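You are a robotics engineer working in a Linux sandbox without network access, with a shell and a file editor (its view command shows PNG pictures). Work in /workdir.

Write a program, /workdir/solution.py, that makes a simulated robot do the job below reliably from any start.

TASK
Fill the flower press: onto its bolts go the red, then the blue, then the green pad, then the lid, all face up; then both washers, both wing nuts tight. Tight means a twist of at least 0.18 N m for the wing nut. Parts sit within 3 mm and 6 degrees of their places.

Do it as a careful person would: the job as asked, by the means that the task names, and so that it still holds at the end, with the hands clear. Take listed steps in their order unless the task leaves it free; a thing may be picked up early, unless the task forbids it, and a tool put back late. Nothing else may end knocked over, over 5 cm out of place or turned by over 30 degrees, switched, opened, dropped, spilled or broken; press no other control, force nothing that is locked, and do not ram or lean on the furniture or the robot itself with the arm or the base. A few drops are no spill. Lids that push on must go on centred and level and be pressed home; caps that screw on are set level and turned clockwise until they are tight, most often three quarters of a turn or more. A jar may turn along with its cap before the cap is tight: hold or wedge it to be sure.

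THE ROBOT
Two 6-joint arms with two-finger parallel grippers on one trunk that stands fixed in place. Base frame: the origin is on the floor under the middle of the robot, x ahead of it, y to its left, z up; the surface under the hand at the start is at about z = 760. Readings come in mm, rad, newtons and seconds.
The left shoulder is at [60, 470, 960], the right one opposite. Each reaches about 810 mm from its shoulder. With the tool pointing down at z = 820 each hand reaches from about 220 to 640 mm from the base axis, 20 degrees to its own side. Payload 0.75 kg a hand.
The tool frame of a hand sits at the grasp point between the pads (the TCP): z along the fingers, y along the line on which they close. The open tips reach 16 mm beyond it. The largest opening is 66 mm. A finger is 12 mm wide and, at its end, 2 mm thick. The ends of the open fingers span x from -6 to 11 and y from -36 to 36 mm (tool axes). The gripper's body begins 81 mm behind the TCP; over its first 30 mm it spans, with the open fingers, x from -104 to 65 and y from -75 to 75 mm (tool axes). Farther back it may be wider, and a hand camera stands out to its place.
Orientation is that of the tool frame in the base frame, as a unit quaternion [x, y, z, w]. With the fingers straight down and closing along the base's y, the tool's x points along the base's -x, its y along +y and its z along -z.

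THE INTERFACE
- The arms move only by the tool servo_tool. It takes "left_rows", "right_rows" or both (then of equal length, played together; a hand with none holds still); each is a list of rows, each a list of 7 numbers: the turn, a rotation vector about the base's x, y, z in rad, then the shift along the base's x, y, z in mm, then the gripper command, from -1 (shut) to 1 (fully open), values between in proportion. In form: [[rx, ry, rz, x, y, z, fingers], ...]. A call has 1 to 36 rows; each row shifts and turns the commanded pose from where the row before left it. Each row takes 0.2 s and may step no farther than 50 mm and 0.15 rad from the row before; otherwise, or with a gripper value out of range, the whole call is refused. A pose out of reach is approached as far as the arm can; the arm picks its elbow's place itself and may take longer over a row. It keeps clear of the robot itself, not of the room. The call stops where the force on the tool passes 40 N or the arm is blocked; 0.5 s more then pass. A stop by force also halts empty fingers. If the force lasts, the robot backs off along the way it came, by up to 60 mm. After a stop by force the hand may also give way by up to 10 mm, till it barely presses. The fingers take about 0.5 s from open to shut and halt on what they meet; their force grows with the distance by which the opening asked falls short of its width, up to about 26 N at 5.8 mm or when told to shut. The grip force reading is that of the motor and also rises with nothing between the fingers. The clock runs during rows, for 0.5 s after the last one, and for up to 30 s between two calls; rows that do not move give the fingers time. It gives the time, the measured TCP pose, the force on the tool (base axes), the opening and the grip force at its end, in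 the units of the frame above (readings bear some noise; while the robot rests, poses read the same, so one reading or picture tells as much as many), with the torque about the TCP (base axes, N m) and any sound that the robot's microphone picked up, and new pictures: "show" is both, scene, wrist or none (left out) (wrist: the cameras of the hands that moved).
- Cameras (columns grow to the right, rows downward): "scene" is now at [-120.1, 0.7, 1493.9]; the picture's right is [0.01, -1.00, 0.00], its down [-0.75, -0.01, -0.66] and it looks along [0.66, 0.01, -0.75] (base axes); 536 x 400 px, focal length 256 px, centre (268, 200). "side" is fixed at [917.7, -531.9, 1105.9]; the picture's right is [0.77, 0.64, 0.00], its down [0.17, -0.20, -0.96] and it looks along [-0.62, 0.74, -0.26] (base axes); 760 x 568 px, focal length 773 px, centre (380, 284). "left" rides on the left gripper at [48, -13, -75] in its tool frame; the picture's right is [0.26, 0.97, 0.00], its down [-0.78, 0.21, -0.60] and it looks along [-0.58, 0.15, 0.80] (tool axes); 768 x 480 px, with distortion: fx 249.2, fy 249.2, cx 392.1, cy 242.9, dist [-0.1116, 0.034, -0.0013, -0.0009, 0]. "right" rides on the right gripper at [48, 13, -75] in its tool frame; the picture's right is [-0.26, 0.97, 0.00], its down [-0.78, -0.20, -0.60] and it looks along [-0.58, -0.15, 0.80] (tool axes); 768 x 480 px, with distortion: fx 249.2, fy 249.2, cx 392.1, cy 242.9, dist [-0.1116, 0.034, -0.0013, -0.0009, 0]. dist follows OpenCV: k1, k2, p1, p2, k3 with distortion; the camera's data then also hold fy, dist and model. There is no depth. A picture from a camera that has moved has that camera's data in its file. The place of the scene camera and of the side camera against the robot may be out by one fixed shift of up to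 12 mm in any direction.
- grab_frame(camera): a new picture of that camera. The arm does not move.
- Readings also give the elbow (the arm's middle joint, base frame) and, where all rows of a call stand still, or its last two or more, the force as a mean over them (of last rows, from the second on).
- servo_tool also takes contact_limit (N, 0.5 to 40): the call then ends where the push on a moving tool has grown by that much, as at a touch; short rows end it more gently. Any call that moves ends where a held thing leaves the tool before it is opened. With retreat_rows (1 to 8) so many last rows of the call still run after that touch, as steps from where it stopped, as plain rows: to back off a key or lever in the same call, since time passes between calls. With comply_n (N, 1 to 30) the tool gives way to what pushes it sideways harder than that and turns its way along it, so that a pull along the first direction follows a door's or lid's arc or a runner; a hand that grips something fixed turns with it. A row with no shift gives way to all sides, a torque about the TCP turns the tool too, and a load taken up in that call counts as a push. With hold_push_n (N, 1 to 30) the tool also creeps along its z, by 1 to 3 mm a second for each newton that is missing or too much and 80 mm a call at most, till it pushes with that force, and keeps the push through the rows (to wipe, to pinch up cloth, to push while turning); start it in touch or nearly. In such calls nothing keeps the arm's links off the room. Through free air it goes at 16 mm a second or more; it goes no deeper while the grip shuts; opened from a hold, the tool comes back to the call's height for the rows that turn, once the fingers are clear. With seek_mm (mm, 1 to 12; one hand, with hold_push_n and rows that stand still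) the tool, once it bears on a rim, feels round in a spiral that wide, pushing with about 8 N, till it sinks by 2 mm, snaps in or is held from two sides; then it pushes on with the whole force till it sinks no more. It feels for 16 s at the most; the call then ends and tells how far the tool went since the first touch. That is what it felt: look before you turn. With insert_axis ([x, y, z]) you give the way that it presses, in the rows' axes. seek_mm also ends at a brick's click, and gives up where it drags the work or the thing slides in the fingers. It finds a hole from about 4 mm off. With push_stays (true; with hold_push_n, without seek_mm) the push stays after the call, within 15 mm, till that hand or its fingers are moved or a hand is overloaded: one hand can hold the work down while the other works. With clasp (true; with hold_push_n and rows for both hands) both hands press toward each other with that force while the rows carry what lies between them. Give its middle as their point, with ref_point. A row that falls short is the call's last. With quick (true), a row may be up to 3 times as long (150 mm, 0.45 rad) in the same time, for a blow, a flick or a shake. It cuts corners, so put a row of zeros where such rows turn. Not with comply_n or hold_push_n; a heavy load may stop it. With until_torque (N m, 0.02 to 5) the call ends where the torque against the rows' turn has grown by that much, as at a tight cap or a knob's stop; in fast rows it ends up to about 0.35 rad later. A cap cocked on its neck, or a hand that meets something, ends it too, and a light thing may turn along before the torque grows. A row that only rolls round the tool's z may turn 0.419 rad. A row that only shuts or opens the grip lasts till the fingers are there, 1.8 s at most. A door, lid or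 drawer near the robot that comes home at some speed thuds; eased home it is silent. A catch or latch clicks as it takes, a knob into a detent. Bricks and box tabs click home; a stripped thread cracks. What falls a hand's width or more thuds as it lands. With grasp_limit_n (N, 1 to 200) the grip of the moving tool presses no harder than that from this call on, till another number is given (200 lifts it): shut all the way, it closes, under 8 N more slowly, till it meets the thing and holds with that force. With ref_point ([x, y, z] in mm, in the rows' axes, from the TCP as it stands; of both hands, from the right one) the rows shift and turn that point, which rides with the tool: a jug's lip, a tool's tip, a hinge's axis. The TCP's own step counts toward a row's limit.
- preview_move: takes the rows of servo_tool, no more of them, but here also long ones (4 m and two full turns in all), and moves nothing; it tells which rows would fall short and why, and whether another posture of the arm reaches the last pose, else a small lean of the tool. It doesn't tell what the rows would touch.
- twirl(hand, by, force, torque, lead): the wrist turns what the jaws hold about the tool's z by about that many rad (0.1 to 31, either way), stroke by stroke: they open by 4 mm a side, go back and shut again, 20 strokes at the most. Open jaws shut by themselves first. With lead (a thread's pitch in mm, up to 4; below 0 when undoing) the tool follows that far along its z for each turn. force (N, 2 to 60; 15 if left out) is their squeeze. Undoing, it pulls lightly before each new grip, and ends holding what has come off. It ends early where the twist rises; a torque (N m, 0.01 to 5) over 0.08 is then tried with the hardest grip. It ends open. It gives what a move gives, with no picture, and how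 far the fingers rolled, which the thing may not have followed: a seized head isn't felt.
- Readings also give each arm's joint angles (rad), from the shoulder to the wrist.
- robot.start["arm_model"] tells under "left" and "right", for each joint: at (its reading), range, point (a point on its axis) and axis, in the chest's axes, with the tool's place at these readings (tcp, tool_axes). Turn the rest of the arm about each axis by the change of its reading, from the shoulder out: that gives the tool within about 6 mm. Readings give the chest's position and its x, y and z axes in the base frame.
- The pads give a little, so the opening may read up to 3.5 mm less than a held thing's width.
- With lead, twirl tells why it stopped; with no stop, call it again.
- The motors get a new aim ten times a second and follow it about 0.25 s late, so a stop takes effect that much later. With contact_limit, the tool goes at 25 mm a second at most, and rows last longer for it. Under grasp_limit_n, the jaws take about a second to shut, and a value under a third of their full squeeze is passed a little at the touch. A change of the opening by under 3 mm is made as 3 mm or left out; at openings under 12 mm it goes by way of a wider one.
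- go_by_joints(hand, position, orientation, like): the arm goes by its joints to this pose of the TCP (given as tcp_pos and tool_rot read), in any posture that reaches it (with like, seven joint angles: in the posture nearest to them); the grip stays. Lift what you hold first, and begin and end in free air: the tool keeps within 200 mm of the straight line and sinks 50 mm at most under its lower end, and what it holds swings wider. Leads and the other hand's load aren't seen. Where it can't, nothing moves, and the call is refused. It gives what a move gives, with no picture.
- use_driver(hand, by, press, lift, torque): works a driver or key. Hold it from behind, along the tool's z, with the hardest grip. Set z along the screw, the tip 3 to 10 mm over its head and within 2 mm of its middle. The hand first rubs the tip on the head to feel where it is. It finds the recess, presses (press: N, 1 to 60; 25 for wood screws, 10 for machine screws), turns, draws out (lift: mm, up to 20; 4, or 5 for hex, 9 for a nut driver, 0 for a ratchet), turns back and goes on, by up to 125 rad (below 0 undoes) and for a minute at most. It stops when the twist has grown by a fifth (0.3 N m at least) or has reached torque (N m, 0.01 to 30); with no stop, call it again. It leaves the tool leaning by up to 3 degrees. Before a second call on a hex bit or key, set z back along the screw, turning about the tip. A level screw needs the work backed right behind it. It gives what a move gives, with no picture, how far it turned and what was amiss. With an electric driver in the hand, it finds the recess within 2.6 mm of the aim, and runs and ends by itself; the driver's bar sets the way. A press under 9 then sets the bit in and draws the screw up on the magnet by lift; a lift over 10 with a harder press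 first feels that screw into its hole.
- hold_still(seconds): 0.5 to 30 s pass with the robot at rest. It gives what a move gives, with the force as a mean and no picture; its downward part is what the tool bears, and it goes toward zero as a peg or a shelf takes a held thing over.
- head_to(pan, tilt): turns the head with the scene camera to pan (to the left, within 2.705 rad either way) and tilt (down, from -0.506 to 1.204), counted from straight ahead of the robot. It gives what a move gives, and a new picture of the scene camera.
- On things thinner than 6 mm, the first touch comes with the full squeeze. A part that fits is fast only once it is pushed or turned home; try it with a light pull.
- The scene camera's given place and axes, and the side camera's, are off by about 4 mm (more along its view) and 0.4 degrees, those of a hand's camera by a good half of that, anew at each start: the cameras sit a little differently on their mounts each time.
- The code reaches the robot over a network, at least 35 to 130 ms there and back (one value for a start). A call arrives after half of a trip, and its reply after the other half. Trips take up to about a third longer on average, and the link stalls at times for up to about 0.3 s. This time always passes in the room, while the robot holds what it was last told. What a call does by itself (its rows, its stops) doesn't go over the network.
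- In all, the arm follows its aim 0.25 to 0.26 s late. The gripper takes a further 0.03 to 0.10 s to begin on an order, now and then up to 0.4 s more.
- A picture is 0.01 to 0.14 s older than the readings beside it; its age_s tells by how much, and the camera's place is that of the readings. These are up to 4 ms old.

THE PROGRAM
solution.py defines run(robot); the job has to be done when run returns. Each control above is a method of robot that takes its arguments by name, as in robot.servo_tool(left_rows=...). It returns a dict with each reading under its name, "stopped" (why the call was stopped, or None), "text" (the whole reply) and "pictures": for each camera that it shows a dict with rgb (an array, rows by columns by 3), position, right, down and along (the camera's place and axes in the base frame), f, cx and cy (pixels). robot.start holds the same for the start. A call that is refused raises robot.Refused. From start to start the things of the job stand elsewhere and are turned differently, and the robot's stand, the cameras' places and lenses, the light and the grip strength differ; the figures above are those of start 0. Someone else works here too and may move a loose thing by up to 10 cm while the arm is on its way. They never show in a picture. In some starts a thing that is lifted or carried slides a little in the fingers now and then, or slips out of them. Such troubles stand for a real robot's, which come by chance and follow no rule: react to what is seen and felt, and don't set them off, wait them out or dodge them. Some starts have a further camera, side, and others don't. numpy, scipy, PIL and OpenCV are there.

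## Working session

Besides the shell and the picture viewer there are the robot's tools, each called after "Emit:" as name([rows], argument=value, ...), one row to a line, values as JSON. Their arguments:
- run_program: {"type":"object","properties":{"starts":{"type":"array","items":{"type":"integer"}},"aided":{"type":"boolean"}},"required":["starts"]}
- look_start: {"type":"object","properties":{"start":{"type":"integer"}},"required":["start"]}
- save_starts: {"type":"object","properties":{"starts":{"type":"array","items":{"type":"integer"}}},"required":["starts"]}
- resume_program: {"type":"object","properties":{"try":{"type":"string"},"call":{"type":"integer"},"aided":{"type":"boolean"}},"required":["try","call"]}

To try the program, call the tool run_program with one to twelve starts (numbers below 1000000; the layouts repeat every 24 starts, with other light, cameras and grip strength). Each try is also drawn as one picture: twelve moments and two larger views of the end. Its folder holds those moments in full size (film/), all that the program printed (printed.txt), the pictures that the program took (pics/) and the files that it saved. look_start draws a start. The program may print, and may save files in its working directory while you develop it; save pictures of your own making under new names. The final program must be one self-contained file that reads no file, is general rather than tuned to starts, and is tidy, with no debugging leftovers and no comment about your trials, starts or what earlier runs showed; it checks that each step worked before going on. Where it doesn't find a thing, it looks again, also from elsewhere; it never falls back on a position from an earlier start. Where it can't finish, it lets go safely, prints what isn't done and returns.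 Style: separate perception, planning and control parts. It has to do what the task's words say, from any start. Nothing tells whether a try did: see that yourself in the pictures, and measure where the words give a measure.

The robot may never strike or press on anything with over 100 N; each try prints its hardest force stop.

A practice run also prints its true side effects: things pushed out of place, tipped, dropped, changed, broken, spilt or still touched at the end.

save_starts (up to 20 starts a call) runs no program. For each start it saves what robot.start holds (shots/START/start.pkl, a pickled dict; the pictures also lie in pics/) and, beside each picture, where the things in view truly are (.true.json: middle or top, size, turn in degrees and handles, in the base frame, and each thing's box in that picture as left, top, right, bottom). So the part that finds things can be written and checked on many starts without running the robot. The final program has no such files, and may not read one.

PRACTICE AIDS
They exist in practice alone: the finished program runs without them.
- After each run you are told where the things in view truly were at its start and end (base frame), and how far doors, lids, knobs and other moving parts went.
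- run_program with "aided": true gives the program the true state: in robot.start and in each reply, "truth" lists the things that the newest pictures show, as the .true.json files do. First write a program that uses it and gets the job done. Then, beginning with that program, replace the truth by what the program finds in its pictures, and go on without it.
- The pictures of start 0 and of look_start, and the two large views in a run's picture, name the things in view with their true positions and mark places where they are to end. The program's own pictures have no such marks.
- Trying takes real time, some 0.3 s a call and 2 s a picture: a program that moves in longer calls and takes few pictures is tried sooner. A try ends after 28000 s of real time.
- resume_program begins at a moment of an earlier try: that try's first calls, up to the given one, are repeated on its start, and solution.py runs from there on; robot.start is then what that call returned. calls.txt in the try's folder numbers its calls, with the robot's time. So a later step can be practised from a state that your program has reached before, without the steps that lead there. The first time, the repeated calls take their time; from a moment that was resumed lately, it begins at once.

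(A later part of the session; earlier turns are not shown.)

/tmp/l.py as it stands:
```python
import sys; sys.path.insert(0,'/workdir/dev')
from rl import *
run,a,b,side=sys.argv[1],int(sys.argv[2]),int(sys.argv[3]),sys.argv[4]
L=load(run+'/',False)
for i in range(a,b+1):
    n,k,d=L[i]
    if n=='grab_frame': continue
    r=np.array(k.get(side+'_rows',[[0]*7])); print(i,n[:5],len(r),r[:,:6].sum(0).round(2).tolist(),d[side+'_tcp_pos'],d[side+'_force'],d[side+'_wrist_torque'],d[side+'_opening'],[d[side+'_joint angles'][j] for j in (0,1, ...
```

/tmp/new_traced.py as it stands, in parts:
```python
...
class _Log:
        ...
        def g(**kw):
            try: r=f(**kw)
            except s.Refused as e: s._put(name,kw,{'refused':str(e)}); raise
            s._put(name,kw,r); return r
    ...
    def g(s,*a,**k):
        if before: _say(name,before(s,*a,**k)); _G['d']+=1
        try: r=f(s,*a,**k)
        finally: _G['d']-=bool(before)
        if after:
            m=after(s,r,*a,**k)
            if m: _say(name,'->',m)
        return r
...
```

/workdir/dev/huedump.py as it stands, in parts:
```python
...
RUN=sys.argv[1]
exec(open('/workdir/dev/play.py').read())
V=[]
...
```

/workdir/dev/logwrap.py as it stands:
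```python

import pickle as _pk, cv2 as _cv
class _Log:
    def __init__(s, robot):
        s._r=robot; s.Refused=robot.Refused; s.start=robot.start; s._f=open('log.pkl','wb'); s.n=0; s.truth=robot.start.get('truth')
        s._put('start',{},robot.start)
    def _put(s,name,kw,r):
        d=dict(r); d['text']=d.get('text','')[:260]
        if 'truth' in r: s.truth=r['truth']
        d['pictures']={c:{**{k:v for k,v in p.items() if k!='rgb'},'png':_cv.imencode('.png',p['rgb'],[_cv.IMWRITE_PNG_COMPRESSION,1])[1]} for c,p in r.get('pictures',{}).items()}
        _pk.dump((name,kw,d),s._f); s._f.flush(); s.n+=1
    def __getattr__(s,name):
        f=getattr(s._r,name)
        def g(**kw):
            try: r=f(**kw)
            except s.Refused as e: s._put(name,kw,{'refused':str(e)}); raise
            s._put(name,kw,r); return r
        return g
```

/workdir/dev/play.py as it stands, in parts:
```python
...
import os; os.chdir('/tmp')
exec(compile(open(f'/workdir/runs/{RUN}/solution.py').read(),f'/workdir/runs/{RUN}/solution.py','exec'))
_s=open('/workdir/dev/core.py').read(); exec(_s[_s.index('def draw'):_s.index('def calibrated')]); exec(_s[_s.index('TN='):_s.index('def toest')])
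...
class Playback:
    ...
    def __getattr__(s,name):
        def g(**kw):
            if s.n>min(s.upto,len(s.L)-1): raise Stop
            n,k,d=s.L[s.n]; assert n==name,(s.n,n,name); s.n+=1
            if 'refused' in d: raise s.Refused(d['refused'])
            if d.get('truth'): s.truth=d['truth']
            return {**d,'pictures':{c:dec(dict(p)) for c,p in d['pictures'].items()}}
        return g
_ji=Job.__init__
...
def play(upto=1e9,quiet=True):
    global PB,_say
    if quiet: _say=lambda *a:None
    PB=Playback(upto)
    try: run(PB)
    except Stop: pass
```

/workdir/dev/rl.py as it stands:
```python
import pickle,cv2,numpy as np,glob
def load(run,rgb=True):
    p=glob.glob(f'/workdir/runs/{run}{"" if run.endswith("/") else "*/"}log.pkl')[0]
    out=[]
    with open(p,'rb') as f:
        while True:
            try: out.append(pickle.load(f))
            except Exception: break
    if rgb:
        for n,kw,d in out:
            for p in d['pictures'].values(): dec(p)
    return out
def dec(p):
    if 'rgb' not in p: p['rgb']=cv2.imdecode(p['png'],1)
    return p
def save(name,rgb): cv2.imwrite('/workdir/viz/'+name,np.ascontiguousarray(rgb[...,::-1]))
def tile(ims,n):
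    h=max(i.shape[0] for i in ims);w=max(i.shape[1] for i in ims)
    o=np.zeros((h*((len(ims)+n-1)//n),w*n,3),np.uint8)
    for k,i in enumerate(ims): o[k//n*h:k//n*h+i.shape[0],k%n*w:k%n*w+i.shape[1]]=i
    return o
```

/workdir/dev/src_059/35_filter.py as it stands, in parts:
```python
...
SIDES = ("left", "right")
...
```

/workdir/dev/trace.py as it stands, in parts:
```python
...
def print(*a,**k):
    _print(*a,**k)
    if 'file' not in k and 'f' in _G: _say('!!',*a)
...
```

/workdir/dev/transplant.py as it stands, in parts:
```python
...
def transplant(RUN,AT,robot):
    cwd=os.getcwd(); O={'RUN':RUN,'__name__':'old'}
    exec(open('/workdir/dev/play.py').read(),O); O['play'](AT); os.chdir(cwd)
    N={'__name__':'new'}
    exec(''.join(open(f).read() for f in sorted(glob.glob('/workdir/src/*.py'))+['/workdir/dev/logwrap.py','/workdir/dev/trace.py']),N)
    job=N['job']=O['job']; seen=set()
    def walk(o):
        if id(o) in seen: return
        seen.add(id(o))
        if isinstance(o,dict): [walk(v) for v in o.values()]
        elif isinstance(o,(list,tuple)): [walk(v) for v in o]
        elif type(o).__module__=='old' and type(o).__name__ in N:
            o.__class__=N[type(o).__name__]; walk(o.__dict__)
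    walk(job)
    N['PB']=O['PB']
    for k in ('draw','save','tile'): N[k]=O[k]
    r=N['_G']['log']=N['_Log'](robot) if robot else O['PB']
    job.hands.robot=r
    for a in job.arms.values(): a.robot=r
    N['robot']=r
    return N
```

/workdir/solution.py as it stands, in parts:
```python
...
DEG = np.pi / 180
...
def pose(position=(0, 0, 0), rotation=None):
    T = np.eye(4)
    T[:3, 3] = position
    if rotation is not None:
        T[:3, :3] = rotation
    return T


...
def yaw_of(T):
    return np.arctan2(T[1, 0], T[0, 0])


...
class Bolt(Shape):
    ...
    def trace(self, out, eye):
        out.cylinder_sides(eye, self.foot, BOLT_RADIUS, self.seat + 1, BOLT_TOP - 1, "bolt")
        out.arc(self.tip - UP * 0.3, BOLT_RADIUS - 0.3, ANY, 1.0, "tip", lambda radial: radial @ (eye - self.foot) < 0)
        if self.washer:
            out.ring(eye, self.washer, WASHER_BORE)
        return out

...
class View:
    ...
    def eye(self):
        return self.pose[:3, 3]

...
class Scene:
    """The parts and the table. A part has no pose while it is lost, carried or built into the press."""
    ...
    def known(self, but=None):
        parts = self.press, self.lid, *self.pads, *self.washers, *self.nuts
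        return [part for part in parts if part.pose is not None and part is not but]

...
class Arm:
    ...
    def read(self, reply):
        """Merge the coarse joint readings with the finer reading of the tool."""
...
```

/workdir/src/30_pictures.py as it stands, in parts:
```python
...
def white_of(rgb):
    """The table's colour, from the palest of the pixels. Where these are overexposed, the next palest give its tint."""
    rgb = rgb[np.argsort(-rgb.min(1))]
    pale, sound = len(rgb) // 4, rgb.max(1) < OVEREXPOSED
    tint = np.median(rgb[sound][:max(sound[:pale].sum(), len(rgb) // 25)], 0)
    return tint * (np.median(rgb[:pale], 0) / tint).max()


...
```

```bash
cd /workdir && export OMP_NUM_THREADS=1 OPENBLAS_NUM_THREADS=1 && cat > dev/resurvey.py <<'E'
"resurvey.py RUN [v]: the first survey of a logged run, with the present sources"
import sys,glob,pickle
RUN=sys.argv[1]; V=len(sys.argv)>2
s=open('/workdir/dev/play.py').read()
s=s.replace("open(f'/workdir/runs/{RUN}/solution.py').read()","''.join(open(f).read() for f in sorted(glob.glob('/workdir/src/*.py'))+['/workdir/dev/logwrap.py','/workdir/dev/trace.py'])")
s=s.replace("n,k,d=s.L[s.n]; assert n==name,(s.n,n,name); s.n+=1","""n,k,d=s.L[s.n]
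            if name in('servo_tool','go_by_joints') and n in('hold_still','grab_frame'): n,k,d=s.L[s.n-1]
            else:
                while n!=name: s.n+=1; n,k,d=s.L[s.n]
                s.n+=1""")
exec(s)
_r=Scene.restudy
def P(s): return ' '.join('%s(%.0f %.0f %.0f y%.0f)'%(p.name[:3],*p.pose[:3,3],yaw_of(p.pose)/DEG) for p in s.known())
if V:
    _st=Scene.study
    def study(s,v):
        _st(s,v); print(v.side[0],v.eye.round(),''.join('01'[bool(a)] for a in v.agreements),P(s),(s.estimator.arms[v.side].offsets/DEG).round(1) if hasattr(s.estimator,'arms') else ''); return v
    Scene.study=study
def restudy(s,views):
    if V: print('restudy')
    ok=_r(s,views)
    print(RUN,ok,['%.2f'%np.mean([a for v in views if v.side==side for a in v.agreements]) for side in SIDES],P(s)); raise Stop
Scene.restudy=restudy
play()
E
(python3 dev/resurvey.py 059_start224 &  python3 dev/resurvey.py 053_start228 v; wait) 2>&1 | cut -c1-190; sed -n 1,140p src/35_filter.py
```

```text
059_start224 True ['1.00', '1.00'] pre(502 51 760 y88) red(339 -56 773 y88) blu(423 156 773 y88) gre(345 158 773 y88)
l [301. 189. 996.]  blu(367 215 773 y95) gre(289 209 773 y95) 
l [296.  -2. 996.] 11 red(293 -2 773 y91) blu(367 214 773 y91) gre(288 212 773 y91) 
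l [412.  57. 990.]  pre(448 102 760 y88) red(293 -2 773 y91) blu(366 214 773 y91) gre(288 212 773 y91) 
l [439. 222. 998.]  pre(448 102 760 y88) red(293 -2 773 y91) blu(366 214 773 y91) gre(288 212 773 y91) 
l [555. 244. 985.]  pre(448 102 760 y88) red(293 -2 773 y91) blu(366 214 773 y91) gre(288 212 773 y91) 
l [513.  99. 968.]  pre(448 102 760 y88) red(293 -2 773 y91) blu(366 214 773 y91) gre(288 212 773 y91) 
r [295. -32. 998.] 0 pre(448 102 760 y88) red(293 -2 773 y91) blu(366 214 773 y91) gre(288 212 773 y91) 
r [ 296. -232.  994.]  pre(448 102 760 y88) red(293 -2 773 y91) blu(366 214 773 y91) gre(288 212 773 y91) 
r [ 434. -262.  996.]  pre(448 102 760 y88) red(293 -2 773 y91) blu(366 214 773 y91) gre(288 212 773 y91) 
r [ 429. -103. 1011.] 1 pre(448 113 760 y88) red(294 9 773 y91) blu(367 225 773 y91) gre(288 223 773 y91) 
r [ 517. -168. 1002.]  pre(448 113 760 y88) red(294 9 773 y91) blu(367 225 773 y91) gre(288 223 773 y91) 
r [ 544. -306. 1015.]  pre(448 113 760 y88) red(294 9 773 y91) blu(367 225 773 y91) gre(288 223 773 y91) 
r [308. -13. 976.] 000 pre(448 113 760 y88) red(294 9 773 y91) blu(367 225 773 y91) gre(288 223 773 y91) 
r [311. -76. 959.] 00 pre(448 113 760 y88) red(294 9 773 y91) blu(367 225 773 y91) gre(288 223 773 y91) 
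r [208.  63. 949.] 0 pre(448 113 760 y88) red(294 9 773 y91) blu(367 225 773 y91) gre(288 223 773 y91) 
r [276.  29. 973.] 0 pre(448 113 760 y88) red(294 9 773 y91) blu(367 225 773 y91) gre(288 223 773 y91) 
r [326.  59. 919.] 0 pre(448 113 760 y88) red(294 9 773 y91) blu(367 225 773 y91) gre(288 223 773 y91) 
l [301. 246. 974.] 1111 pre(448 113 760 y88) red(294 9 773 y91) blu(367 225 773 y91) gre(288 223 773 y91) 
l [307. 307. 963.] 111 pre(448 113 760 y88) red(294 9 773 y92) blu(366 225 773 y92) gre(288 223 773 y91) 
l [211. 153. 946.] 11 pre(448 114 760 y88) red(294 9 773 y92) blu(366 225 773 y92) gre(288 223 773 y92) 
l [271. 202. 975.] 11 pre(448 114 760 y88) red(294 9 773 y92) blu(366 225 773 y92) gre(288 223 773 y92) 
l [335. 155. 929.] 1 pre(448 113 760 y88) red(294 8 773 y92) blu(366 225 773 y92) gre(288 223 773 y92) 
restudy
l [298. 201. 996.] 11 pre(448 113 760 y88) red(294 8 773 y92) blu(365 225 773 y92) gre(287 222 773 y92) 
l [297.   9. 995.] 111 pre(448 113 760 y88) red(294 9 773 y92) blu(365 225 773 y92) gre(287 223 773 y92) 
l [413.  69. 991.] 1 pre(448 114 760 y88) red(294 9 773 y92) blu(365 225 773 y92) gre(287 223 773 y92) 
l [438. 233. 998.]  pre(448 114 760 y88) red(294 9 773 y92) blu(365 225 773 y92) gre(287 223 773 y92) 
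l [554. 257. 985.]  pre(448 114 760 y88) red(294 9 773 y92) blu(365 225 773 y92) gre(287 223 773 y92) 
l [513. 111. 968.]  pre(448 114 760 y88) red(294 9 773 y92) blu(365 225 773 y92) gre(287 223 773 y92) 
r [ 298.  -44. 1016.] 0 pre(448 114 760 y88) red(294 9 773 y92) blu(365 225 773 y92) gre(287 223 773 y92) 
r [ 300. -242. 1009.]  pre(448 114 760 y88) red(294 9 773 y92) blu(365 225 773 y92) gre(287 223 773 y92) 
r [ 438. -274. 1013.]  pre(448 114 760 y88) red(294 9 773 y92) blu(365 225 773 y92) gre(287 223 773 y92) 
r [ 430. -101. 1013.] 1 pre(447 110 760 y88) red(293 6 773 y92) blu(365 222 773 y92) gre(287 220 773 y92) 
r [ 517. -165. 1004.]  pre(447 110 760 y88) red(293 6 773 y92) blu(365 222 773 y92) gre(287 220 773 y92) 
r [ 544. -303. 1018.]  pre(447 110 760 y88) red(293 6 773 y92) blu(365 222 773 y92) gre(287 220 773 y92) 
r [309. -12. 980.] 000 pre(447 110 760 y88) red(293 6 773 y92) blu(365 222 773 y92) gre(287 220 773 y92) 
r [312. -74. 961.] 00 pre(447 110 760 y88) red(293 6 773 y92) blu(365 222 773 y92) gre(287 220 773 y92) 
r [211.  65. 952.] 0 pre(447 110 760 y88) red(293 6 773 y92) blu(365 222 773 y92) gre(287 220 773 y92) 
r [278.  31. 974.] 0 pre(447 110 760 y88) red(293 6 773 y92) blu(365 222 773 y92) gre(287 220 773 y92) 
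r [329.  61. 921.] 0 pre(447 110 760 y88) red(293 6 773 y92) blu(365 222 773 y92) gre(287 220 773 y92) 
l [300. 243. 974.] 1111 pre(447 110 760 y88) red(293 5 773 y91) blu(365 221 773 y91) gre(287 220 773 y91) 
l [306. 304. 963.] 111 pre(447 110 760 y88) red(293 5 773 y91) blu(365 222 773 y91) gre(287 220 773 y91) 
l [210. 150. 946.] 11 pre(447 110 760 y88) red(292 5 773 y92) blu(365 222 773 y91) gre(287 220 773 y91) 
l [270. 198. 975.] 11 pre(447 110 760 y88) red(292 5 773 y92) blu(365 222 773 y91) gre(287 220 773 y91) 
l [334. 152. 929.] 1 pre(447 110 760 y88) red(293 5 773 y92) blu(365 221 773 y92) gre(287 219 773 y91) 
053_start228 False ['1.00', '0.10'] pre(447 110 760 y88) red(293 5 773 y92) blu(365 221 773 y92) gre(287 219 773 y91)

# ======================================================================================
# Perception 3: one Kalman filter for the arms' errors and the places of the parts
# ======================================================================================

SIDES = ("left", "right")


class Part:
    """A thing of the job and where it is believed to be. `trail` is where to look first once it has no pose."""

    def __init__(self, name, shape, T=None):
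        self.name, self.shape, self.pose, self.slot = name, shape, T, None
        self.sure, self.trail = False, None

    @property
    def middle(self):
        return apply(self.pose, self.shape.middle)

    def lose(self, trail):
        self.pose, self.sure, self.trail = None, False, trail


class Estimator:
    """The state holds the small error of the newest view, then for each arm its joint offsets,
    the shift of its stand and its camera's mount, and then the pose of each part."""

    VIEW_ERROR = spread(0.25, 0.25, 0.0012, 0.0012)
    ARM_ERROR = np.array([0.009] * 3 + [0.04] * 3 + [6, 6, 3] + [3] * 3 + [0.005] * 3)

    def __init__(self, kinematics, cameras):
        self.kinematics, self.cameras, self.parts = kinematics, cameras, []
        self.cov = np.zeros((36, 36))
        self.view, self.view_error = None, np.zeros(6)
        self.doubt_arms()

    def doubt_arms(self):
        self._restart(slice(6, 36), np.diag(np.tile(self.ARM_ERROR, 2) ** 2))

    def forget_arms(self):
        for kinematics in self.kinematics.values():
            kinematics.offsets[:], kinematics.stand[:] = 0, 0
        self.doubt_arms()

    def _restart(self, slot, covariance):
        self.cov[slot], self.cov[:, slot] = 0, 0
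        self.cov[slot, slot] = covariance

    def begin(self, view):
        self.view, self.view_error = view, np.zeros(6)
        self._restart(slice(0, 6), self.VIEW_ERROR)
        self._place_view()

    def _place_view(self):
        view = self.view
        view.pose = nudged(self.kinematics[view.side].tool(view.q) @ view.camera.mount, self.view_error)

    def put(self, part, T, covariance):
        """Forget what was known of the part's place and start from this one."""
        if part.slot is None:
            part.slot = slice(len(self.cov), len(self.cov) + 6)
            self.cov = np.pad(self.cov, (0, 6))
            self.parts.append(part)
        part.pose = T
        self._restart(part.slot, covariance)

    def loosen(self, part, covariance):
        self.cov[part.slot, part.slot] += covariance

    def loosen_height(self, side):
        """An arm bends differently in each posture, which its readings don't show."""
        z = 14 + 15 * SIDES.index(side)
        self.cov[z, z] += 0.8 ** 2

    def _apparent_step(self, point, part=None):
        """How a pose at this point seems to move in the newest view as the state changes."""
        view = self.view
        kinematics, first = self.kinematics[view.side], 6 + 15 * SIDES.index(view.side)
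        J = np.eye(6, len(self.cov))
        J[:, first:first + 15] = np.hstack([kinematics.jacobian(view.q, view.eye), np.eye(6, 3),
                                            np.kron(np.eye(2), kinematics.tool(view.q)[:3, :3])])
        J = -carried_step(point - view.eye) @ J
        if part is not None:
            J[:, part.slot] = np.eye(6)
        return J

    def doubt(self, point, part=None):
        """Covariance, as the newest view has it, of the part's pose or of a known pose at this point."""
        J = self._apparent_step(point, part)
        return J @ self.cov @ J.T

    def absorb(self, part, sighting, play=0.08):
        """Take in a sighting from the newest view, unless it contradicts what is known.
        The edges seen may lie off the part's model by `play`."""
        rows, values = sighting.equations()
        H = rows @ self._apparent_step(part.pose[:3, 3], part)
        residual = values + rows @ step_between(part.pose, self.view.pose @ sighting.in_camera)
        angle = 2 * play / part.shape.size
        S = H @ self.cov @ H.T + np.eye(6) + rows @ spread(play, play, 2 * angle, angle) @ rows.T
        credible = residual @ np.linalg.solve(S, residual) < 60
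        if credible:
            self._update(H, residual, S)
        return credible

    def anchor(self, part):
        """Pictures can't tell where the whole scene lies on the floor: take the part's present place as exact."""
        H = np.eye(len(self.cov))[part.slot][[0, 1, 5]]
        self._update(H, np.zeros(3), H @ self.cov @ H.T)

    def absorb_fingers(self, views):
        """Measure a camera's mount against the fully open fingers in its views."""
        camera, first = views[0].camera, 15 + 15 * SIDES.index(views[0].side)
        sighting = finger_sighting(camera, np.array([view.raw for view in views]))
        if sighting.support < 0.8:
            raise Setback("the %s fingers don't show clearly" % camera.side)
        rows, values = sighting.equations()
        H = -rows @ carried_step(-camera.mount[:3, 3]) @ np.eye(6, len(self.cov), first)
        self._update(H, values + rows @ step_between(np.eye(4), camera.mount @ sighting.in_camera),
                     H @ self.cov @ H.T + np.eye(6) + rows @ spread(0.15, 0.3, 0.002, 0.002) @ rows.T)
        for view in views:
            view.clear = camera.clear_pixels(FULL_OPENING)

    def _update(self, H, residual, S):
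        gain = np.linalg.solve(S, H @ self.cov).T
        self.cov -= gain @ S @ gain.T
        self.cov = (self.cov + self.cov.T) / 2
        step = gain @ residual
        self.view_error += step[:6]
        for side, change in zip(SIDES, step[6:36].reshape(2, 15)):
            self.kinematics[side].offsets += change[:6]
            self.kinematics[side].stand += change[6:9]
            self.cameras[side].mount = nudged(self.cameras[side].mount, change[9:])
        for known in self.parts:
            if known.pose is not None:
                known.pose = nudged(known.pose, step[known.slot])
        if self.view:
            self._place_view()
```

Emit:
save_starts(starts=[320,321,322,323,324,325,326,327,328,329,330,331,332,333,334,335,336,337,338,339])

```text
shots/320: start.pkl, pics/000_scene.true.json, pics/000_right.true.json, pics/000_left.true.json, pics/000_side.true.json
shots/321: start.pkl, pics/000_scene.true.json, pics/000_right.true.json, pics/000_left.true.json, pics/000_side.true.json
shots/322: start.pkl, pics/000_scene.true.json, pics/000_right.true.json, pics/000_left.true.json, pics/000_side.true.json
shots/323: start.pkl, pics/000_scene.true.json, pics/000_right.true.json, pics/000_left.true.json, pics/000_side.true.json
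shots/324: start.pkl, pics/000_scene.true.json, pics/000_right.true.json, pics/000_left.true.json, pics/000_side.true.json
shots/325: start.pkl, pics/000_scene.true.json, pics/000_right.true.json, pics/000_left.true.json, pics/000_side.true.json
shots/326: start.pkl, pics/000_scene.true.json, pics/000_right.true.json, pics/000_left.true.json, pics/000_side.true.json
shots/327: start.pkl, pics/000_scene.true.json, pics/000_right.true.json, pics/000_left.true.json, pics/000_side.true.json
shots/328: start.pkl, pics/000_scene.true.json, pics/000_right.true.json, pics/000_left.true.json, pics/000_side.true.json
shots/329: start.pkl, pics/000_scene.true.json, pics/000_right.true.json, pics/000_left.true.json, pics/000_side.true.json
shots/330: start.pkl, pics/000_scene.true.json, pics/000_right.true.json, pics/000_left.true.json, pics/000_side.true.json
shots/331: start.pkl, pics/000_scene.true.json, pics/000_right.true.json, pics/000_left.true.json, pics/000_side.true.json
shots/332: start.pkl, pics/000_scene.true.json, pics/000_right.true.json, pics/000_left.true.json, pics/000_side.true.json
shots/333: start.pkl, pics/000_scene.true.json, pics/000_right.true.json, pics/000_left.true.json, pics/000_side.true.json
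shots/334: start.pkl, pics/000_scene.true.json, pics/000_right.true.json, pics/000_left.true.json, pics/000_side.true.json
shots/335: start.pkl, pics/000_scene.true.json, pics/000_right.true.json, pics/000_left.true.json, pics/000_side.true.json
shots/336: start.pkl, pics/000_scene.true.json, pics/000_right.true.json, pics/000_left.true.json, pics/000_side.true.json
shots/337: start.pkl, pics/000_scene.true.json, pics/000_right.true.json, pics/000_left.true.json, pics/000_side.true.json
shots/338: start.pkl, pics/000_scene.true.json, pics/000_right.true.json, pics/000_left.true.json, pics/000_side.true.json
shots/339: start.pkl, pics/000_scene.true.json, pics/000_right.true.json, pics/000_left.true.json, pics/000_side.true.json
```

Emit:
save_starts(starts=[340,341,342,343,344,345,346,347,348,349,350,351,352,353,354,355,356,357,358,359])

```text
shots/340: start.pkl, pics/000_scene.true.json, pics/000_right.true.json, pics/000_left.true.json, pics/000_side.true.json
shots/341: start.pkl, pics/000_scene.true.json, pics/000_right.true.json, pics/000_left.true.json, pics/000_side.true.json
shots/342: start.pkl, pics/000_scene.true.json, pics/000_right.true.json, pics/000_left.true.json, pics/000_side.true.json
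shots/343: start.pkl, pics/000_scene.true.json, pics/000_right.true.json, pics/000_left.true.json, pics/000_side.true.json
shots/344: start.pkl, pics/000_scene.true.json, pics/000_right.true.json, pics/000_left.true.json, pics/000_side.true.json
shots/345: start.pkl, pics/000_scene.true.json, pics/000_right.true.json, pics/000_left.true.json, pics/000_side.true.json
shots/346: start.pkl, pics/000_scene.true.json, pics/000_right.true.json, pics/000_left.true.json, pics/000_side.true.json
shots/347: start.pkl, pics/000_scene.true.json, pics/000_right.true.json, pics/000_left.true.json, pics/000_side.true.json
shots/348: start.pkl, pics/000_scene.true.json, pics/000_right.true.json, pics/000_left.true.json, pics/000_side.true.json
shots/349: start.pkl, pics/000_scene.true.json, pics/000_right.true.json, pics/000_left.true.json, pics/000_side.true.json
shots/350: start.pkl, pics/000_scene.true.json, pics/000_right.true.json, pics/000_left.true.json, pics/000_side.true.json
shots/351: start.pkl, pics/000_scene.true.json, pics/000_right.true.json, pics/000_left.true.json, pics/000_side.true.json
shots/352: start.pkl, pics/000_scene.true.json, pics/000_right.true.json, pics/000_left.true.json, pics/000_side.true.json
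shots/353: start.pkl, pics/000_scene.true.json, pics/000_right.true.json, pics/000_left.true.json, pics/000_side.true.json
shots/354: start.pkl, pics/000_scene.true.json, pics/000_right.true.json, pics/000_left.true.json, pics/000_side.true.json
shots/355: start.pkl, pics/000_scene.true.json, pics/000_right.true.json, pics/000_left.true.json, pics/000_side.true.json
shots/356: start.pkl, pics/000_scene.true.json, pics/000_right.true.json, pics/000_left.true.json, pics/000_side.true.json
shots/357: start.pkl, pics/000_scene.true.json, pics/000_right.true.json, pics/000_left.true.json, pics/000_side.true.json
shots/358: start.pkl, pics/000_scene.true.json, pics/000_right.true.json, pics/000_left.true.json, pics/000_side.true.json
shots/359: start.pkl, pics/000_scene.true.json, pics/000_right.true.json, pics/000_left.true.json, pics/000_side.true.json
```

Emit:
save_starts(starts=[360,361,362,363,364,365,366,367,368,369,370,371,372,373,374,375,376,377,378,379])

```text
shots/360: start.pkl, pics/000_scene.true.json, pics/000_right.true.json, pics/000_left.true.json, pics/000_side.true.json
shots/361: start.pkl, pics/000_scene.true.json, pics/000_right.true.json, pics/000_left.true.json, pics/000_side.true.json
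shots/362: start.pkl, pics/000_scene.true.json, pics/000_right.true.json, pics/000_left.true.json, pics/000_side.true.json
shots/363: start.pkl, pics/000_scene.true.json, pics/000_right.true.json, pics/000_left.true.json, pics/000_side.true.json
shots/364: start.pkl, pics/000_scene.true.json, pics/000_right.true.json, pics/000_left.true.json, pics/000_side.true.json
shots/365: start.pkl, pics/000_scene.true.json, pics/000_right.true.json, pics/000_left.true.json, pics/000_side.true.json
shots/366: start.pkl, pics/000_scene.true.json, pics/000_right.true.json, pics/000_left.true.json, pics/000_side.true.json
shots/367: start.pkl, pics/000_scene.true.json, pics/000_right.true.json, pics/000_left.true.json, pics/000_side.true.json
shots/368: start.pkl, pics/000_scene.true.json, pics/000_right.true.json, pics/000_left.true.json, pics/000_side.true.json
shots/369: start.pkl, pics/000_scene.true.json, pics/000_right.true.json, pics/000_left.true.json, pics/000_side.true.json
shots/370: start.pkl, pics/000_scene.true.json, pics/000_right.true.json, pics/000_left.true.json, pics/000_side.true.json
shots/371: start.pkl, pics/000_scene.true.json, pics/000_right.true.json, pics/000_left.true.json, pics/000_side.true.json
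shots/372: start.pkl, pics/000_scene.true.json, pics/000_right.true.json, pics/000_left.true.json, pics/000_side.true.json
shots/373: start.pkl, pics/000_scene.true.json, pics/000_right.true.json, pics/000_left.true.json, pics/000_side.true.json
shots/374: start.pkl, pics/000_scene.true.json, pics/000_right.true.json, pics/000_left.true.json, pics/000_side.true.json
shots/375: start.pkl, pics/000_scene.true.json, pics/000_right.true.json, pics/000_left.true.json, pics/000_side.true.json
shots/376: start.pkl, pics/000_scene.true.json, pics/000_right.true.json, pics/000_left.true.json, pics/000_side.true.json
shots/377: start.pkl, pics/000_scene.true.json, pics/000_right.true.json, pics/000_left.true.json, pics/000_side.true.json
shots/378: start.pkl, pics/000_scene.true.json, pics/000_right.true.json, pics/000_left.true.json, pics/000_side.true.json
shots/379: start.pkl, pics/000_scene.true.json, pics/000_right.true.json, pics/000_left.true.json, pics/000_side.true.json
```

Emit:
save_starts(starts=[380,381,382,383,384,385,386,387,388,389,390,391,392,393,394,395,396,397,398,399])

```text
shots/380: start.pkl, pics/000_scene.true.json, pics/000_right.true.json, pics/000_left.true.json, pics/000_side.true.json
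shots/381: start.pkl, pics/000_scene.true.json, pics/000_right.true.json, pics/000_left.true.json, pics/000_side.true.json
shots/382: start.pkl, pics/000_scene.true.json, pics/000_right.true.json, pics/000_left.true.json, pics/000_side.true.json
shots/383: start.pkl, pics/000_scene.true.json, pics/000_right.true.json, pics/000_left.true.json, pics/000_side.true.json
shots/384: start.pkl, pics/000_scene.true.json, pics/000_right.true.json, pics/000_left.true.json, pics/000_side.true.json
shots/385: start.pkl, pics/000_scene.true.json, pics/000_right.true.json, pics/000_left.true.json, pics/000_side.true.json
shots/386: start.pkl, pics/000_scene.true.json, pics/000_right.true.json, pics/000_left.true.json, pics/000_side.true.json
shots/387: start.pkl, pics/000_scene.true.json, pics/000_right.true.json, pics/000_left.true.json, pics/000_side.true.json
shots/388: start.pkl, pics/000_scene.true.json, pics/000_right.true.json, pics/000_left.true.json, pics/000_side.true.json
shots/389: start.pkl, pics/000_scene.true.json, pics/000_right.true.json, pics/000_left.true.json, pics/000_side.true.json
shots/390: start.pkl, pics/000_scene.true.json, pics/000_right.true.json, pics/000_left.true.json, pics/000_side.true.json
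shots/391: start.pkl, pics/000_scene.true.json, pics/000_right.true.json, pics/000_left.true.json, pics/000_side.true.json
shots/392: start.pkl, pics/000_scene.true.json, pics/000_right.true.json, pics/000_left.true.json, pics/000_side.true.json
shots/393: start.pkl, pics/000_scene.true.json, pics/000_right.true.json, pics/000_left.true.json, pics/000_side.true.json
shots/394: start.pkl, pics/000_scene.true.json, pics/000_right.true.json, pics/000_left.true.json, pics/000_side.true.json
shots/395: start.pkl, pics/000_scene.true.json, pics/000_right.true.json, pics/000_left.true.json, pics/000_side.true.json
shots/396: start.pkl, pics/000_scene.true.json, pics/000_right.true.json, pics/000_left.true.json, pics/000_side.true.json
shots/397: start.pkl, pics/000_scene.true.json, pics/000_right.true.json, pics/000_left.true.json, pics/000_side.true.json
shots/398: start.pkl, pics/000_scene.true.json, pics/000_right.true.json, pics/000_left.true.json, pics/000_side.true.json
shots/399: start.pkl, pics/000_scene.true.json, pics/000_right.true.json, pics/000_left.true.json, pics/000_side.true.json
```

```bash
cd /workdir && export OMP_NUM_THREADS=1 OPENBLAS_NUM_THREADS=1 && cat > dev/extremes.py <<'E'
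import glob,cv2,numpy as np,sys
exec(''.join(open(f).read() for f in sorted(glob.glob('/workdir/src/*.py'))))
def stats(f):
    raw=cv2.imread(f)[...,::-1].astype(np.float32); g=cv2.GaussianBlur(raw,(0,0),.6); im=g.reshape(-1,3)[::7]; im=im[(im.max(1)>60)|(np.arange(len(im))%4==0)]
    w=white_of(im); y=raw.mean(2); ok=(g.max(2)<245)&(y>90)
    noise=np.median(np.abs(np.diff(y,axis=1))[ok[:,1:]])
    gr=lambda s:np.hypot(*[cv2.Sobel(cv2.GaussianBlur(y,(0,0),s),cv2.CV_32F,*o) for o in((0,1),(1,0))])
    a,b=gr(.5),gr(2.5); m=(b>np.percentile(b,98))
    sharp=np.median(cv2.dilate(a,np.ones((3,3)))[m]/b[m])
    return w[0]/w[1],w[2]/w[1],w.max(),noise,sharp
new=[(f.split('/')[1]+f.split('_')[-1][0],*stats(f)) for f in sorted(glob.glob('shots/3??/pics/000_[lr]*.png'))]
old=[(f.split('/')[1][-3:]+f.split('_')[-1][0],*stats(f)) for f in sorted(glob.glob('runs/0[345]?_start???/pics/000_[lr]*.png')) if int(f[5:8])>=38 and int(f[5:8]) not in (57,58)]
for i,n in enumerate(('R/G','B/G','max','noise','sharp'),1):
    for name,out in (('saved',new),('run  ',old)):
        s=sorted(set(out),key=lambda o:o[i]); print(n,name,len(s),' '.join('%s %.2f'%(o[0],o[i]) for o in s[:4]),' ... ',' '.join('%s %.2f'%(o[0],o[i]) for o in s[-4:]))
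E
python3 dev/extremes.py
```

```text
R/G saved 200 359l 0.93 305r 0.97 342l 0.97 385r 0.97  ...  354r 1.11 320r 1.11 320l 1.12 356l 1.18
R/G run   144 199l 0.91 252l 0.96 183l 0.98 205r 0.98  ...  156l 1.10 211l 1.12 252r 1.23 224l 1.30
B/G saved 200 354r 0.94 389l 0.95 394l 0.95 379l 0.95  ...  387r 1.08 329l 1.08 314r 1.09 314l 1.09
B/G run   144 224l 0.89 252r 0.93 187l 0.95 187r 0.95  ...  199l 1.09 167l 1.09 213l 1.09 162r 1.10
max saved 200 386l 167.64 369l 178.84 393l 179.47 332l 179.90  ...  341r 274.23 356l 274.83 336l 278.58 366l 288.93
max run   144 223l 157.12 175l 169.94 214r 175.95 197l 178.51  ...  164r 264.37 228l 264.87 156l 278.28 224l 313.75
noise saved 200 340r 0.67 316r 0.67 349l 0.67 326l 0.67  ...  315r 2.00 344r 2.33 379l 2.33 366l 2.67
noise run   144 223l 0.67 189l 0.67 227l 0.67 223r 0.67  ...  222l 2.00 201l 2.00 221r 2.33 198r 2.33
sharp saved 200 365l 2.03 325r 2.05 341l 2.06 348l 2.07  ...  308r 2.99 305r 3.00 328r 3.00 393r 3.01
sharp run   144 182l 2.11 227l 2.13 156l 2.14 208l 2.14  ...  190l 2.97 197r 2.99 206r 3.01 160r 3.03
```

```bash
cd /workdir && for r in 251 221 220; do echo "--- $r"; grep -B9 "!! Setback" runs/059_start$r/trace.txt | cut -c1-150; done
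```

```text
--- 251
 615  1215 shut_on -> True 11.9
 617  1221 _turn -> False wrist -134 tq 0.00 twist 0.08 open 11.9 z 820.5 hub 821.5
 622  1230 _follow -> wing nut Nut 0.60 n75 d[-0.47 -1.11  0.13  0.34  0.25  0.86]
 628  1240 shut_on -> True 11.9
 636  1249 _turn -> False wrist -133 tq 0.06 twist 0.12 open 11.9 z 820.9 hub 821.0
 641  1258 _follow -> wing nut Nut 0.59 n69 d[-0.16 -0.84  0.03  0.33  0.04  1.52]
 643  1262 shut_on -> True 11.9
 651  1272 _turn -> False wrist -133 tq 0.25 twist 0.24 open 11.5 z 821.8 hub 820.5
 656  1282 _follow -> wing nut Nut 0.42 n78 d[ 0.26  0.72 -0.25  0.31 -0.02  6.52]
 661  1291 !! Setback in 'tighten the right wing nut': the fingers missed the nut's hub
--
 769  1488 _follow -> press Bolt 0.76 n66 d[ 0.72  0.73 -0.24  0.11  0.   -0.32]
 772  1492 held_pose -> [-0.33 -0.17  0.09 -0.3   0.14  0.13] False
 772  1492 _follow -> press Press 0.87 n49 d[-0.92 -0.76  1.16 -0.03  1.08  0.13]
 772  1492 _follow -> press Bolt 0.72 n60 d[ 0.2   0.13 -0.31 -0.09 -0.1  -0.09]
 778  1502 _touch_down -> landing [0.12 0.07 0.08] miss [ 0.29 -0.58  2.13 -0.59 -0.48 -0.07]
 780  1503 held_pose -> [-0.22 -0.05  0.08 -0.24  0.51 -0.23] False
 780  1503 _depths_on -> [1.81]
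 782  1512 _turn -> False wrist -160 tq 0.04 twist 0.00 open 11.9 z 825.6 hub 826.7
 790  1527 _follow -> wing nut Nut 0.67 n71 d[-0.2  -0.18 -0.48 -0.4   0.49  1.29]
 795  1534 !! Setback in 'tighten the left wing nut': the fingers missed the nut's hub
--- 221
 113   272 _follow -> press Bolt 0.70 n41 d[ 0.34  0.24 -0.02  0.13 -0.07 -0.14]
 113   272 _follow -> press Bolt 0.74 n33 d[ 0.   -0.13  0.18 -0.03 -0.04  0.01]
 119   288 _touch_down -> landing [-0.4  -0.01 -0.2 ] miss [ 1.12 -0.3   4.53  0.23 -0.25  0.26]
 121   289 held_pose -> [-0.16 -0.07 -0.15  0.37 -0.16 -0.08] False
 121   289 _depths_on -> [4.64 4.14]
 121   289 _depths_on -> [4.64 4.14]
 124   293 held_pose -> [-0.18 -0.07 -0.1   0.48 -0.18 -0.1 ] False
 124   293 _depths_on -> [9.54 8.87]
 124   293 _sinks_on -> True
 127   300 !! Setback in 'put the red pad on': the red pad sticks on the bolts
--- 220
 738  1465 _follow -> wing nut Nut 0.63 n73 d[ 0.1  -0.69  0.04 -0.48 -0.07  3.05]
 739  1468 shut_on -> True 12.0
 746  1476 _turn -> True wrist -23 tq 0.36 twist 0.31 open 11.8 z 820.0 hub 820.0
 755  1492 _follow -> press Press 0.87 n70 d[0.27 1.19 0.33 0.04 0.13 0.18]
 755  1492 == slide the press back to its place cpu 122
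 755  1492 pick left press (450.2 31.9 760.0 y99.2 t0.0) press_grips c1.3 lean 20/20 goal (470.8 91.3 759.4 y100.8 t0.2)
 761  1505  _follow -> press Press None
 764  1508  _follow -> press Press None
 767  1511  _follow -> press Press None
 767  1511 !! Setback in 'slide the press back to its place': the press is no longer where it was
```

```bash
cd /workdir && python3 /tmp/l.py 059_start251 656 662 right | cut -c1-200; python3 /tmp/l.py 059_start251 789 796 left | cut -c1-200; echo; python3 /tmp/l.py 059_start221 117 131 left | cut -c1-200; grep -A22 "!! Setback" runs/059_start221/trace.txt | cut -c1-140; grep -n "_follow" dev/trace.py
```

```text
657 servo 11 [0.01, -0.02, 0.11, 1.47, 0.46, 0.22] [497.1, -116.7, 843.2] [-0.7, 0.0, -0.6] [0.01, 0.0, 0.0] 48.2 [0.661, 0.88, 0.902, 0.054, 1.363, -0.922] 
658 servo 4 [0.01, -0.0, 0.0, 0.32, 1.09, 0.25] [497.0, -114.9, 843.1] [-3.9, -1.9, -1.2] [-0.02, -0.06, 0.03] 48.2 [0.66, 0.88, 0.902, 0.063, 1.358, -0.925] 
659 servo 4 [-0.0, 0.01, 0.0, -1.3, -1.11, -1.81] [496.2, -115.5, 843.3] [-0.4, 0.5, -1.1] [-0.05, -0.01, 0.01] 48.2 [0.66, 0.88, 0.902, 0.063, 1.365, -0.925] 
660 servo 4 [-0.0, 0.0, -0.0, -0.8, -0.66, -1.54] [495.9, -115.7, 841.7] [2.2, 3.2, 0.3] [-0.03, 0.0, -0.04] 48.2 [0.66, 0.88, 0.908, 0.065, 1.358, -0.927] 
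661 servo 4 [-0.0, 0.0, 0.0, -0.44, -0.26, -0.25] [492.8, -118.5, 836.0] [-2.1, -1.6, -0.1] [0.02, -0.05, -0.01] 48.2 [0.66, 0.88, 0.927, 0.063, 1.353, -0.927] 
662 servo 4 [0.0, 0.0, 0.0, 0.0, 0.0, 0.0] [493.6, -117.6, 839.4] [-2.7, -3.0, -0.2] [-0.01, -0.05, 0.02] 62.3 [0.66, 0.88, 0.916, 0.065, 1.363, -0.927] 
789 hold_ 1 [0, 0, 0, 0, 0, 0] [490.4, 97.6, 848.5] [-3.1, 2.0, -0.6] [-0.03, -0.08, 0.0] 47.9 [0.702, 0.862, 0.918, 0.035, 1.316, 0.346] 
791 servo 4 [-0.0, 0.01, 0.02, -0.65, -0.53, -2.01] [488.8, 97.3, 843.4] [2.0, -0.7, -0.3] [0.03, 0.05, 0.01] 47.9 [0.702, 0.869, 0.92, 0.042, 1.314, 0.374] 
792 servo 4 [0.0, 0.0, -0.0, 0.03, -0.22, 0.56] [488.5, 97.5, 843.7] [1.3, -1.0, -0.4] [-0.03, 0.02, 0.02] 47.9 [0.702, 0.869, 0.92, 0.042, 1.316, 0.372] 
793 servo 4 [-0.0, -0.0, 0.0, 0.35, -0.17, 0.9] [489.6, 96.4, 847.5] [2.4, -1.3, -0.5] [0.03, 0.04, 0.02] 47.9 [0.702, 0.869, 0.908, 0.042, 1.325, 0.372] 
794 servo 4 [-0.0, 0.0, -0.0, -0.23, 0.05, -0.69] [489.6, 96.1, 847.5] [-0.1, 1.3, 0.2] [-0.04, -0.06, 0.03] 47.9 [0.702, 0.869, 0.909, 0.044, 1.323, 0.363] 
795 servo 4 [0.0, -0.0, 0.0, -0.06, 0.34, -0.56] [488.2, 97.9, 841.5] [-1.1, 1.2, -1.9] [-0.08, -0.05, -0.01] 47.9 [0.702, 0.869, 0.929, 0.04, 1.307, 0.37] 
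796 servo 4 [0.0, 0.0, 0.0, 0.0, 0.0, 0.0] [488.9, 98.1, 844.5] [-2.6, 1.8, -0.8] [-0.03, -0.05, -0.04] 61.9 [0.702, 0.867, 0.92, 0.038, 1.318, 0.37] 

117 servo 4 [0.0, -0.0, -0.0, 0.32, -0.01, 0.93] [523.4, 64.8, 845.4] [-0.4, 0.7, -0.6] [0.03, -0.03, -0.01] 48.8 [0.651, 0.956, 0.775, 0.223, 1.222, -0.885] 
118 servo 4 [-0.0, 0.0, -0.0, -0.19, -0.21, -1.16] [522.7, 64.6, 844.4] [-1.6, 2.6, -0.9] [0.01, -0.04, 0.04] 48.8 [0.651, 0.955, 0.778, 0.227, 1.218, -0.892] 
119 servo 13 [0.01, 0.02, -0.0, -1.78, 1.17, -12.51] [521.5, 65.3, 836.3] [-0.3, 1.1, -0.3] [-0.04, -0.01, -0.01] 48.8 [0.651, 0.97, 0.777, 0.229, 1.218, -0.895] 
120 hold_ 1 [0, 0, 0, 0, 0, 0] [521.6, 65.3, 836.4] [1.0, -0.1, -1.0] [0.01, -0.02, 0.02] 48.8 [0.651, 0.97, 0.777, 0.229, 1.218, -0.895] 
122 servo 9 [-0.01, -0.01, -0.0, 1.0, -0.95, -2.34] [521.1, 65.6, 831.2] [-2.2, 1.7, -1.2] [-0.02, -0.05, 0.03] 48.8 [0.651, 0.97, 0.792, 0.23, 1.203, -0.897] 
123 hold_ 1 [0, 0, 0, 0, 0, 0] [521.2, 65.6, 831.4] [0.7, -0.6, -1.1] [0.07, 0.08, 0.0] 48.8 [0.651, 0.97, 0.792, 0.23, 1.203, -0.897] 
125 servo 15 [-0.0, 0.0, 0.0, 1.6, -0.83, -37.91] [522.5, 65.7, 793.8] [-4.2, 3.3, -1.2] [-0.03, 0.02, -0.04] 48.8 [0.649, 1.023, 0.817, 0.237, 1.126, -0.915] 
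126 servo 4 [-0.0, -0.0, 0.0, 0.47, 0.41, -0.0] [522.6, 65.6, 793.7] [-3.9, 3.0, -0.1] [-0.07, -0.07, 0.06] 48.8 [0.649, 1.023, 0.817, 0.239, 1.124, -0.916] 
127 servo 4 [-0.0, -0.0, 0.0, 0.16, -0.24, 0.0] [524.7, 63.4, 799.1] [-5.2, 4.3, 0.2] [-0.04, -0.03, 0.02] 48.8 [0.648, 1.025, 0.799, 0.241, 1.134, -0.918] 
128 servo 26 [0.01, -0.0, -0.11, -193.9, -95.13, 0.45] [330.9, -28.0, 795.6] [-0.2, 0.8, -0.8] [-0.05, -0.04, 0.01] 48.8 [1.023, 0.792, 1.267, 0.19, 0.857, -0.675] 
129 servo 5 [0.0, 0.0, 0.0, -0.14, 0.8, -8.86] [330.4, -27.9, 792.0] [-1.7, 2.3, 0.5] [0.01, 0.01, -0.01] 48.8 [1.021, 0.796, 1.272, 0.197, 0.848, -0.681] 
130 servo 4 [-0.0, -0.0, 0.01, -0.38, 1.9, -2.36] [331.9, -28.4, 790.1] [0.9, -1.5, -0.1] [0.06, 0.01, -0.03] 48.8 [1.023, 0.796, 1.281, 0.192, 0.824, -0.672] 
131 servo 4 [0.0, 0.0, 0.0, -0.85, 0.81, -1.19] [330.7, -27.2, 789.3] [-0.5, -1.0, 0.3] [-0.13, -0.03, 0.03] 48.8 [1.023, 0.794, 1.286, 0.194, 0.826, -0.668] 
 127   300 !! Setback in 'put the red pad on': the red pad sticks on the bolts
 133   313 let_go (328.2 -36.7 777.2 y89.7 t0.8)
 137   322 inspect red pad [328.11 -36.55 793.  ]
 146   337  print_share -> red 0.68
 146   337  print_share -> red 0.67
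 146   337  print_share -> red 0.67
 146   337  _accept -> red pad True 0.80 (328.0 -36.6 774.2 y89.6 t0.5)
 146   337 pick left red pad (328.0 -36.6 774.2 y89.6 t0.5) stacking_grips c1.7 lean 15/15 goal (521.0 56.6 773.7 y95.2 t0.1)
 151   352  _follow -> red pad Slab 0.88 n193 d[-0.   -0.18 -0.13  0.25  0.21  0.07]
 154   354  _follow -> red pad Slab 0.85 n196 d[-0.17  0.02 -0.16  0.13  0.36 -0.03]
 157   359  _lower_around -> miss [ 0.38  0.56 -0.55  0.04  0.06 -0.03]
 158   361  shut_on -> True 48.8
 162   369 held_pose -> [-0.23 -0.07  0.09  0.49 -0.01 -0.16] False
 162   369 _follow -> press Press 0.83 n93 d[ 2.03 -2.95 -0.52 -0.11 -0.32  0.04]
 162   369 _follow -> press Bolt 0.78 n43 d[-0.06 -0.02  0.01  0.03  0.02  0.03]
 162   369 _follow -> press Bolt 0.90 n18 d[-0.01  0.05 -0.08  0.02 -0.01  0.  ]
 165   375 held_pose -> [-0.21 -0.1   0.05  0.47  0.   -0.13] False
 165   375 _follow -> press Press 0.71 n118 d[ 1.44 -0.54  0.51 -0.13  0.25 -0.64]
 165   375 _follow -> press Bolt 0.70 n49 d[ 0.39  0.15 -0.    0.19 -0.08 -0.16]
 165   375 _follow -> press Bolt 0.81 n34 d[ 0.01  0.03  0.    0.01 -0.03  0.  ]
 169   387 _touch_down -> landing [ 0.18 -0.02  0.13] miss [ 0.95 -1.09  6.4   0.08 -0.4  -0.17]
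 171   388 held_pose -> [-0.25 -0.1  -0.02  0.5  -0.05 -0.14] False
 171   388 _depths_on -> [6.45 6.19]
26:_tr(Scene,'_follow',None,lambda s,r,v,p,sh,pl:s.bare_votes.any() and '%s %s %s'%(p.name,type(sh).__name__,r and '%.2f n%.0f d%s'%(r.support,r.amount,step_between(p.pose,r.pose)*[1,1,1,57,57,57])))
```

```bash
cd /workdir; ls; ls dev src; wc -l src/* solution.py
```

```text
cases
dev
pics
runs
shots
solution.py
src
start0
viz
dev:
__pycache__
ba0.py
ba1.py
build.sh
cal.pkl
core.py
core0.py
drops.py
dry.py
ed.py
em.py
exp_base.py
extremes.py
failed_picks.py
film.py
grab.py
hard.py
huedump.py
kin.py
last.py
lg.py
logwrap.py
mkexp.sh
mm.py
montage.py
ov.py
play.py
pp.py
probe.py
probe2.py
resurvey.py
rl.py
sag.py
sag2.py
sag3.py
sh.py
shapes_old.py
solution_041.py
solution_048.py
solution_056.py
solution_059.py
src_047
src_048
src_055
src_059
three.py
trace.py
traced_055.py
traced_059.py
transplant.py
wipe.py

src:
00_head.py
10_geometry.py
15_kinematics.py
20_shapes.py
30_pictures.py
35_filter.py
40_scene.py
45_planning.py
46_planner.py
50_control.py
60_looking.py
65_handling.py
70_job.py
    21 src/00_head.py
   112 src/10_geometry.py
    75 src/15_kinematics.py
   409 src/20_shapes.py
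   358 src/30_pictures.py
   138 src/35_filter.py
   372 src/40_scene.py
   130 src/45_planning.py
   337 src/46_planner.py
   199 src/50_control.py
   144 src/60_looking.py
   388 src/65_handling.py
   208 src/70_job.py
  2880 solution.py
  5771 total
```

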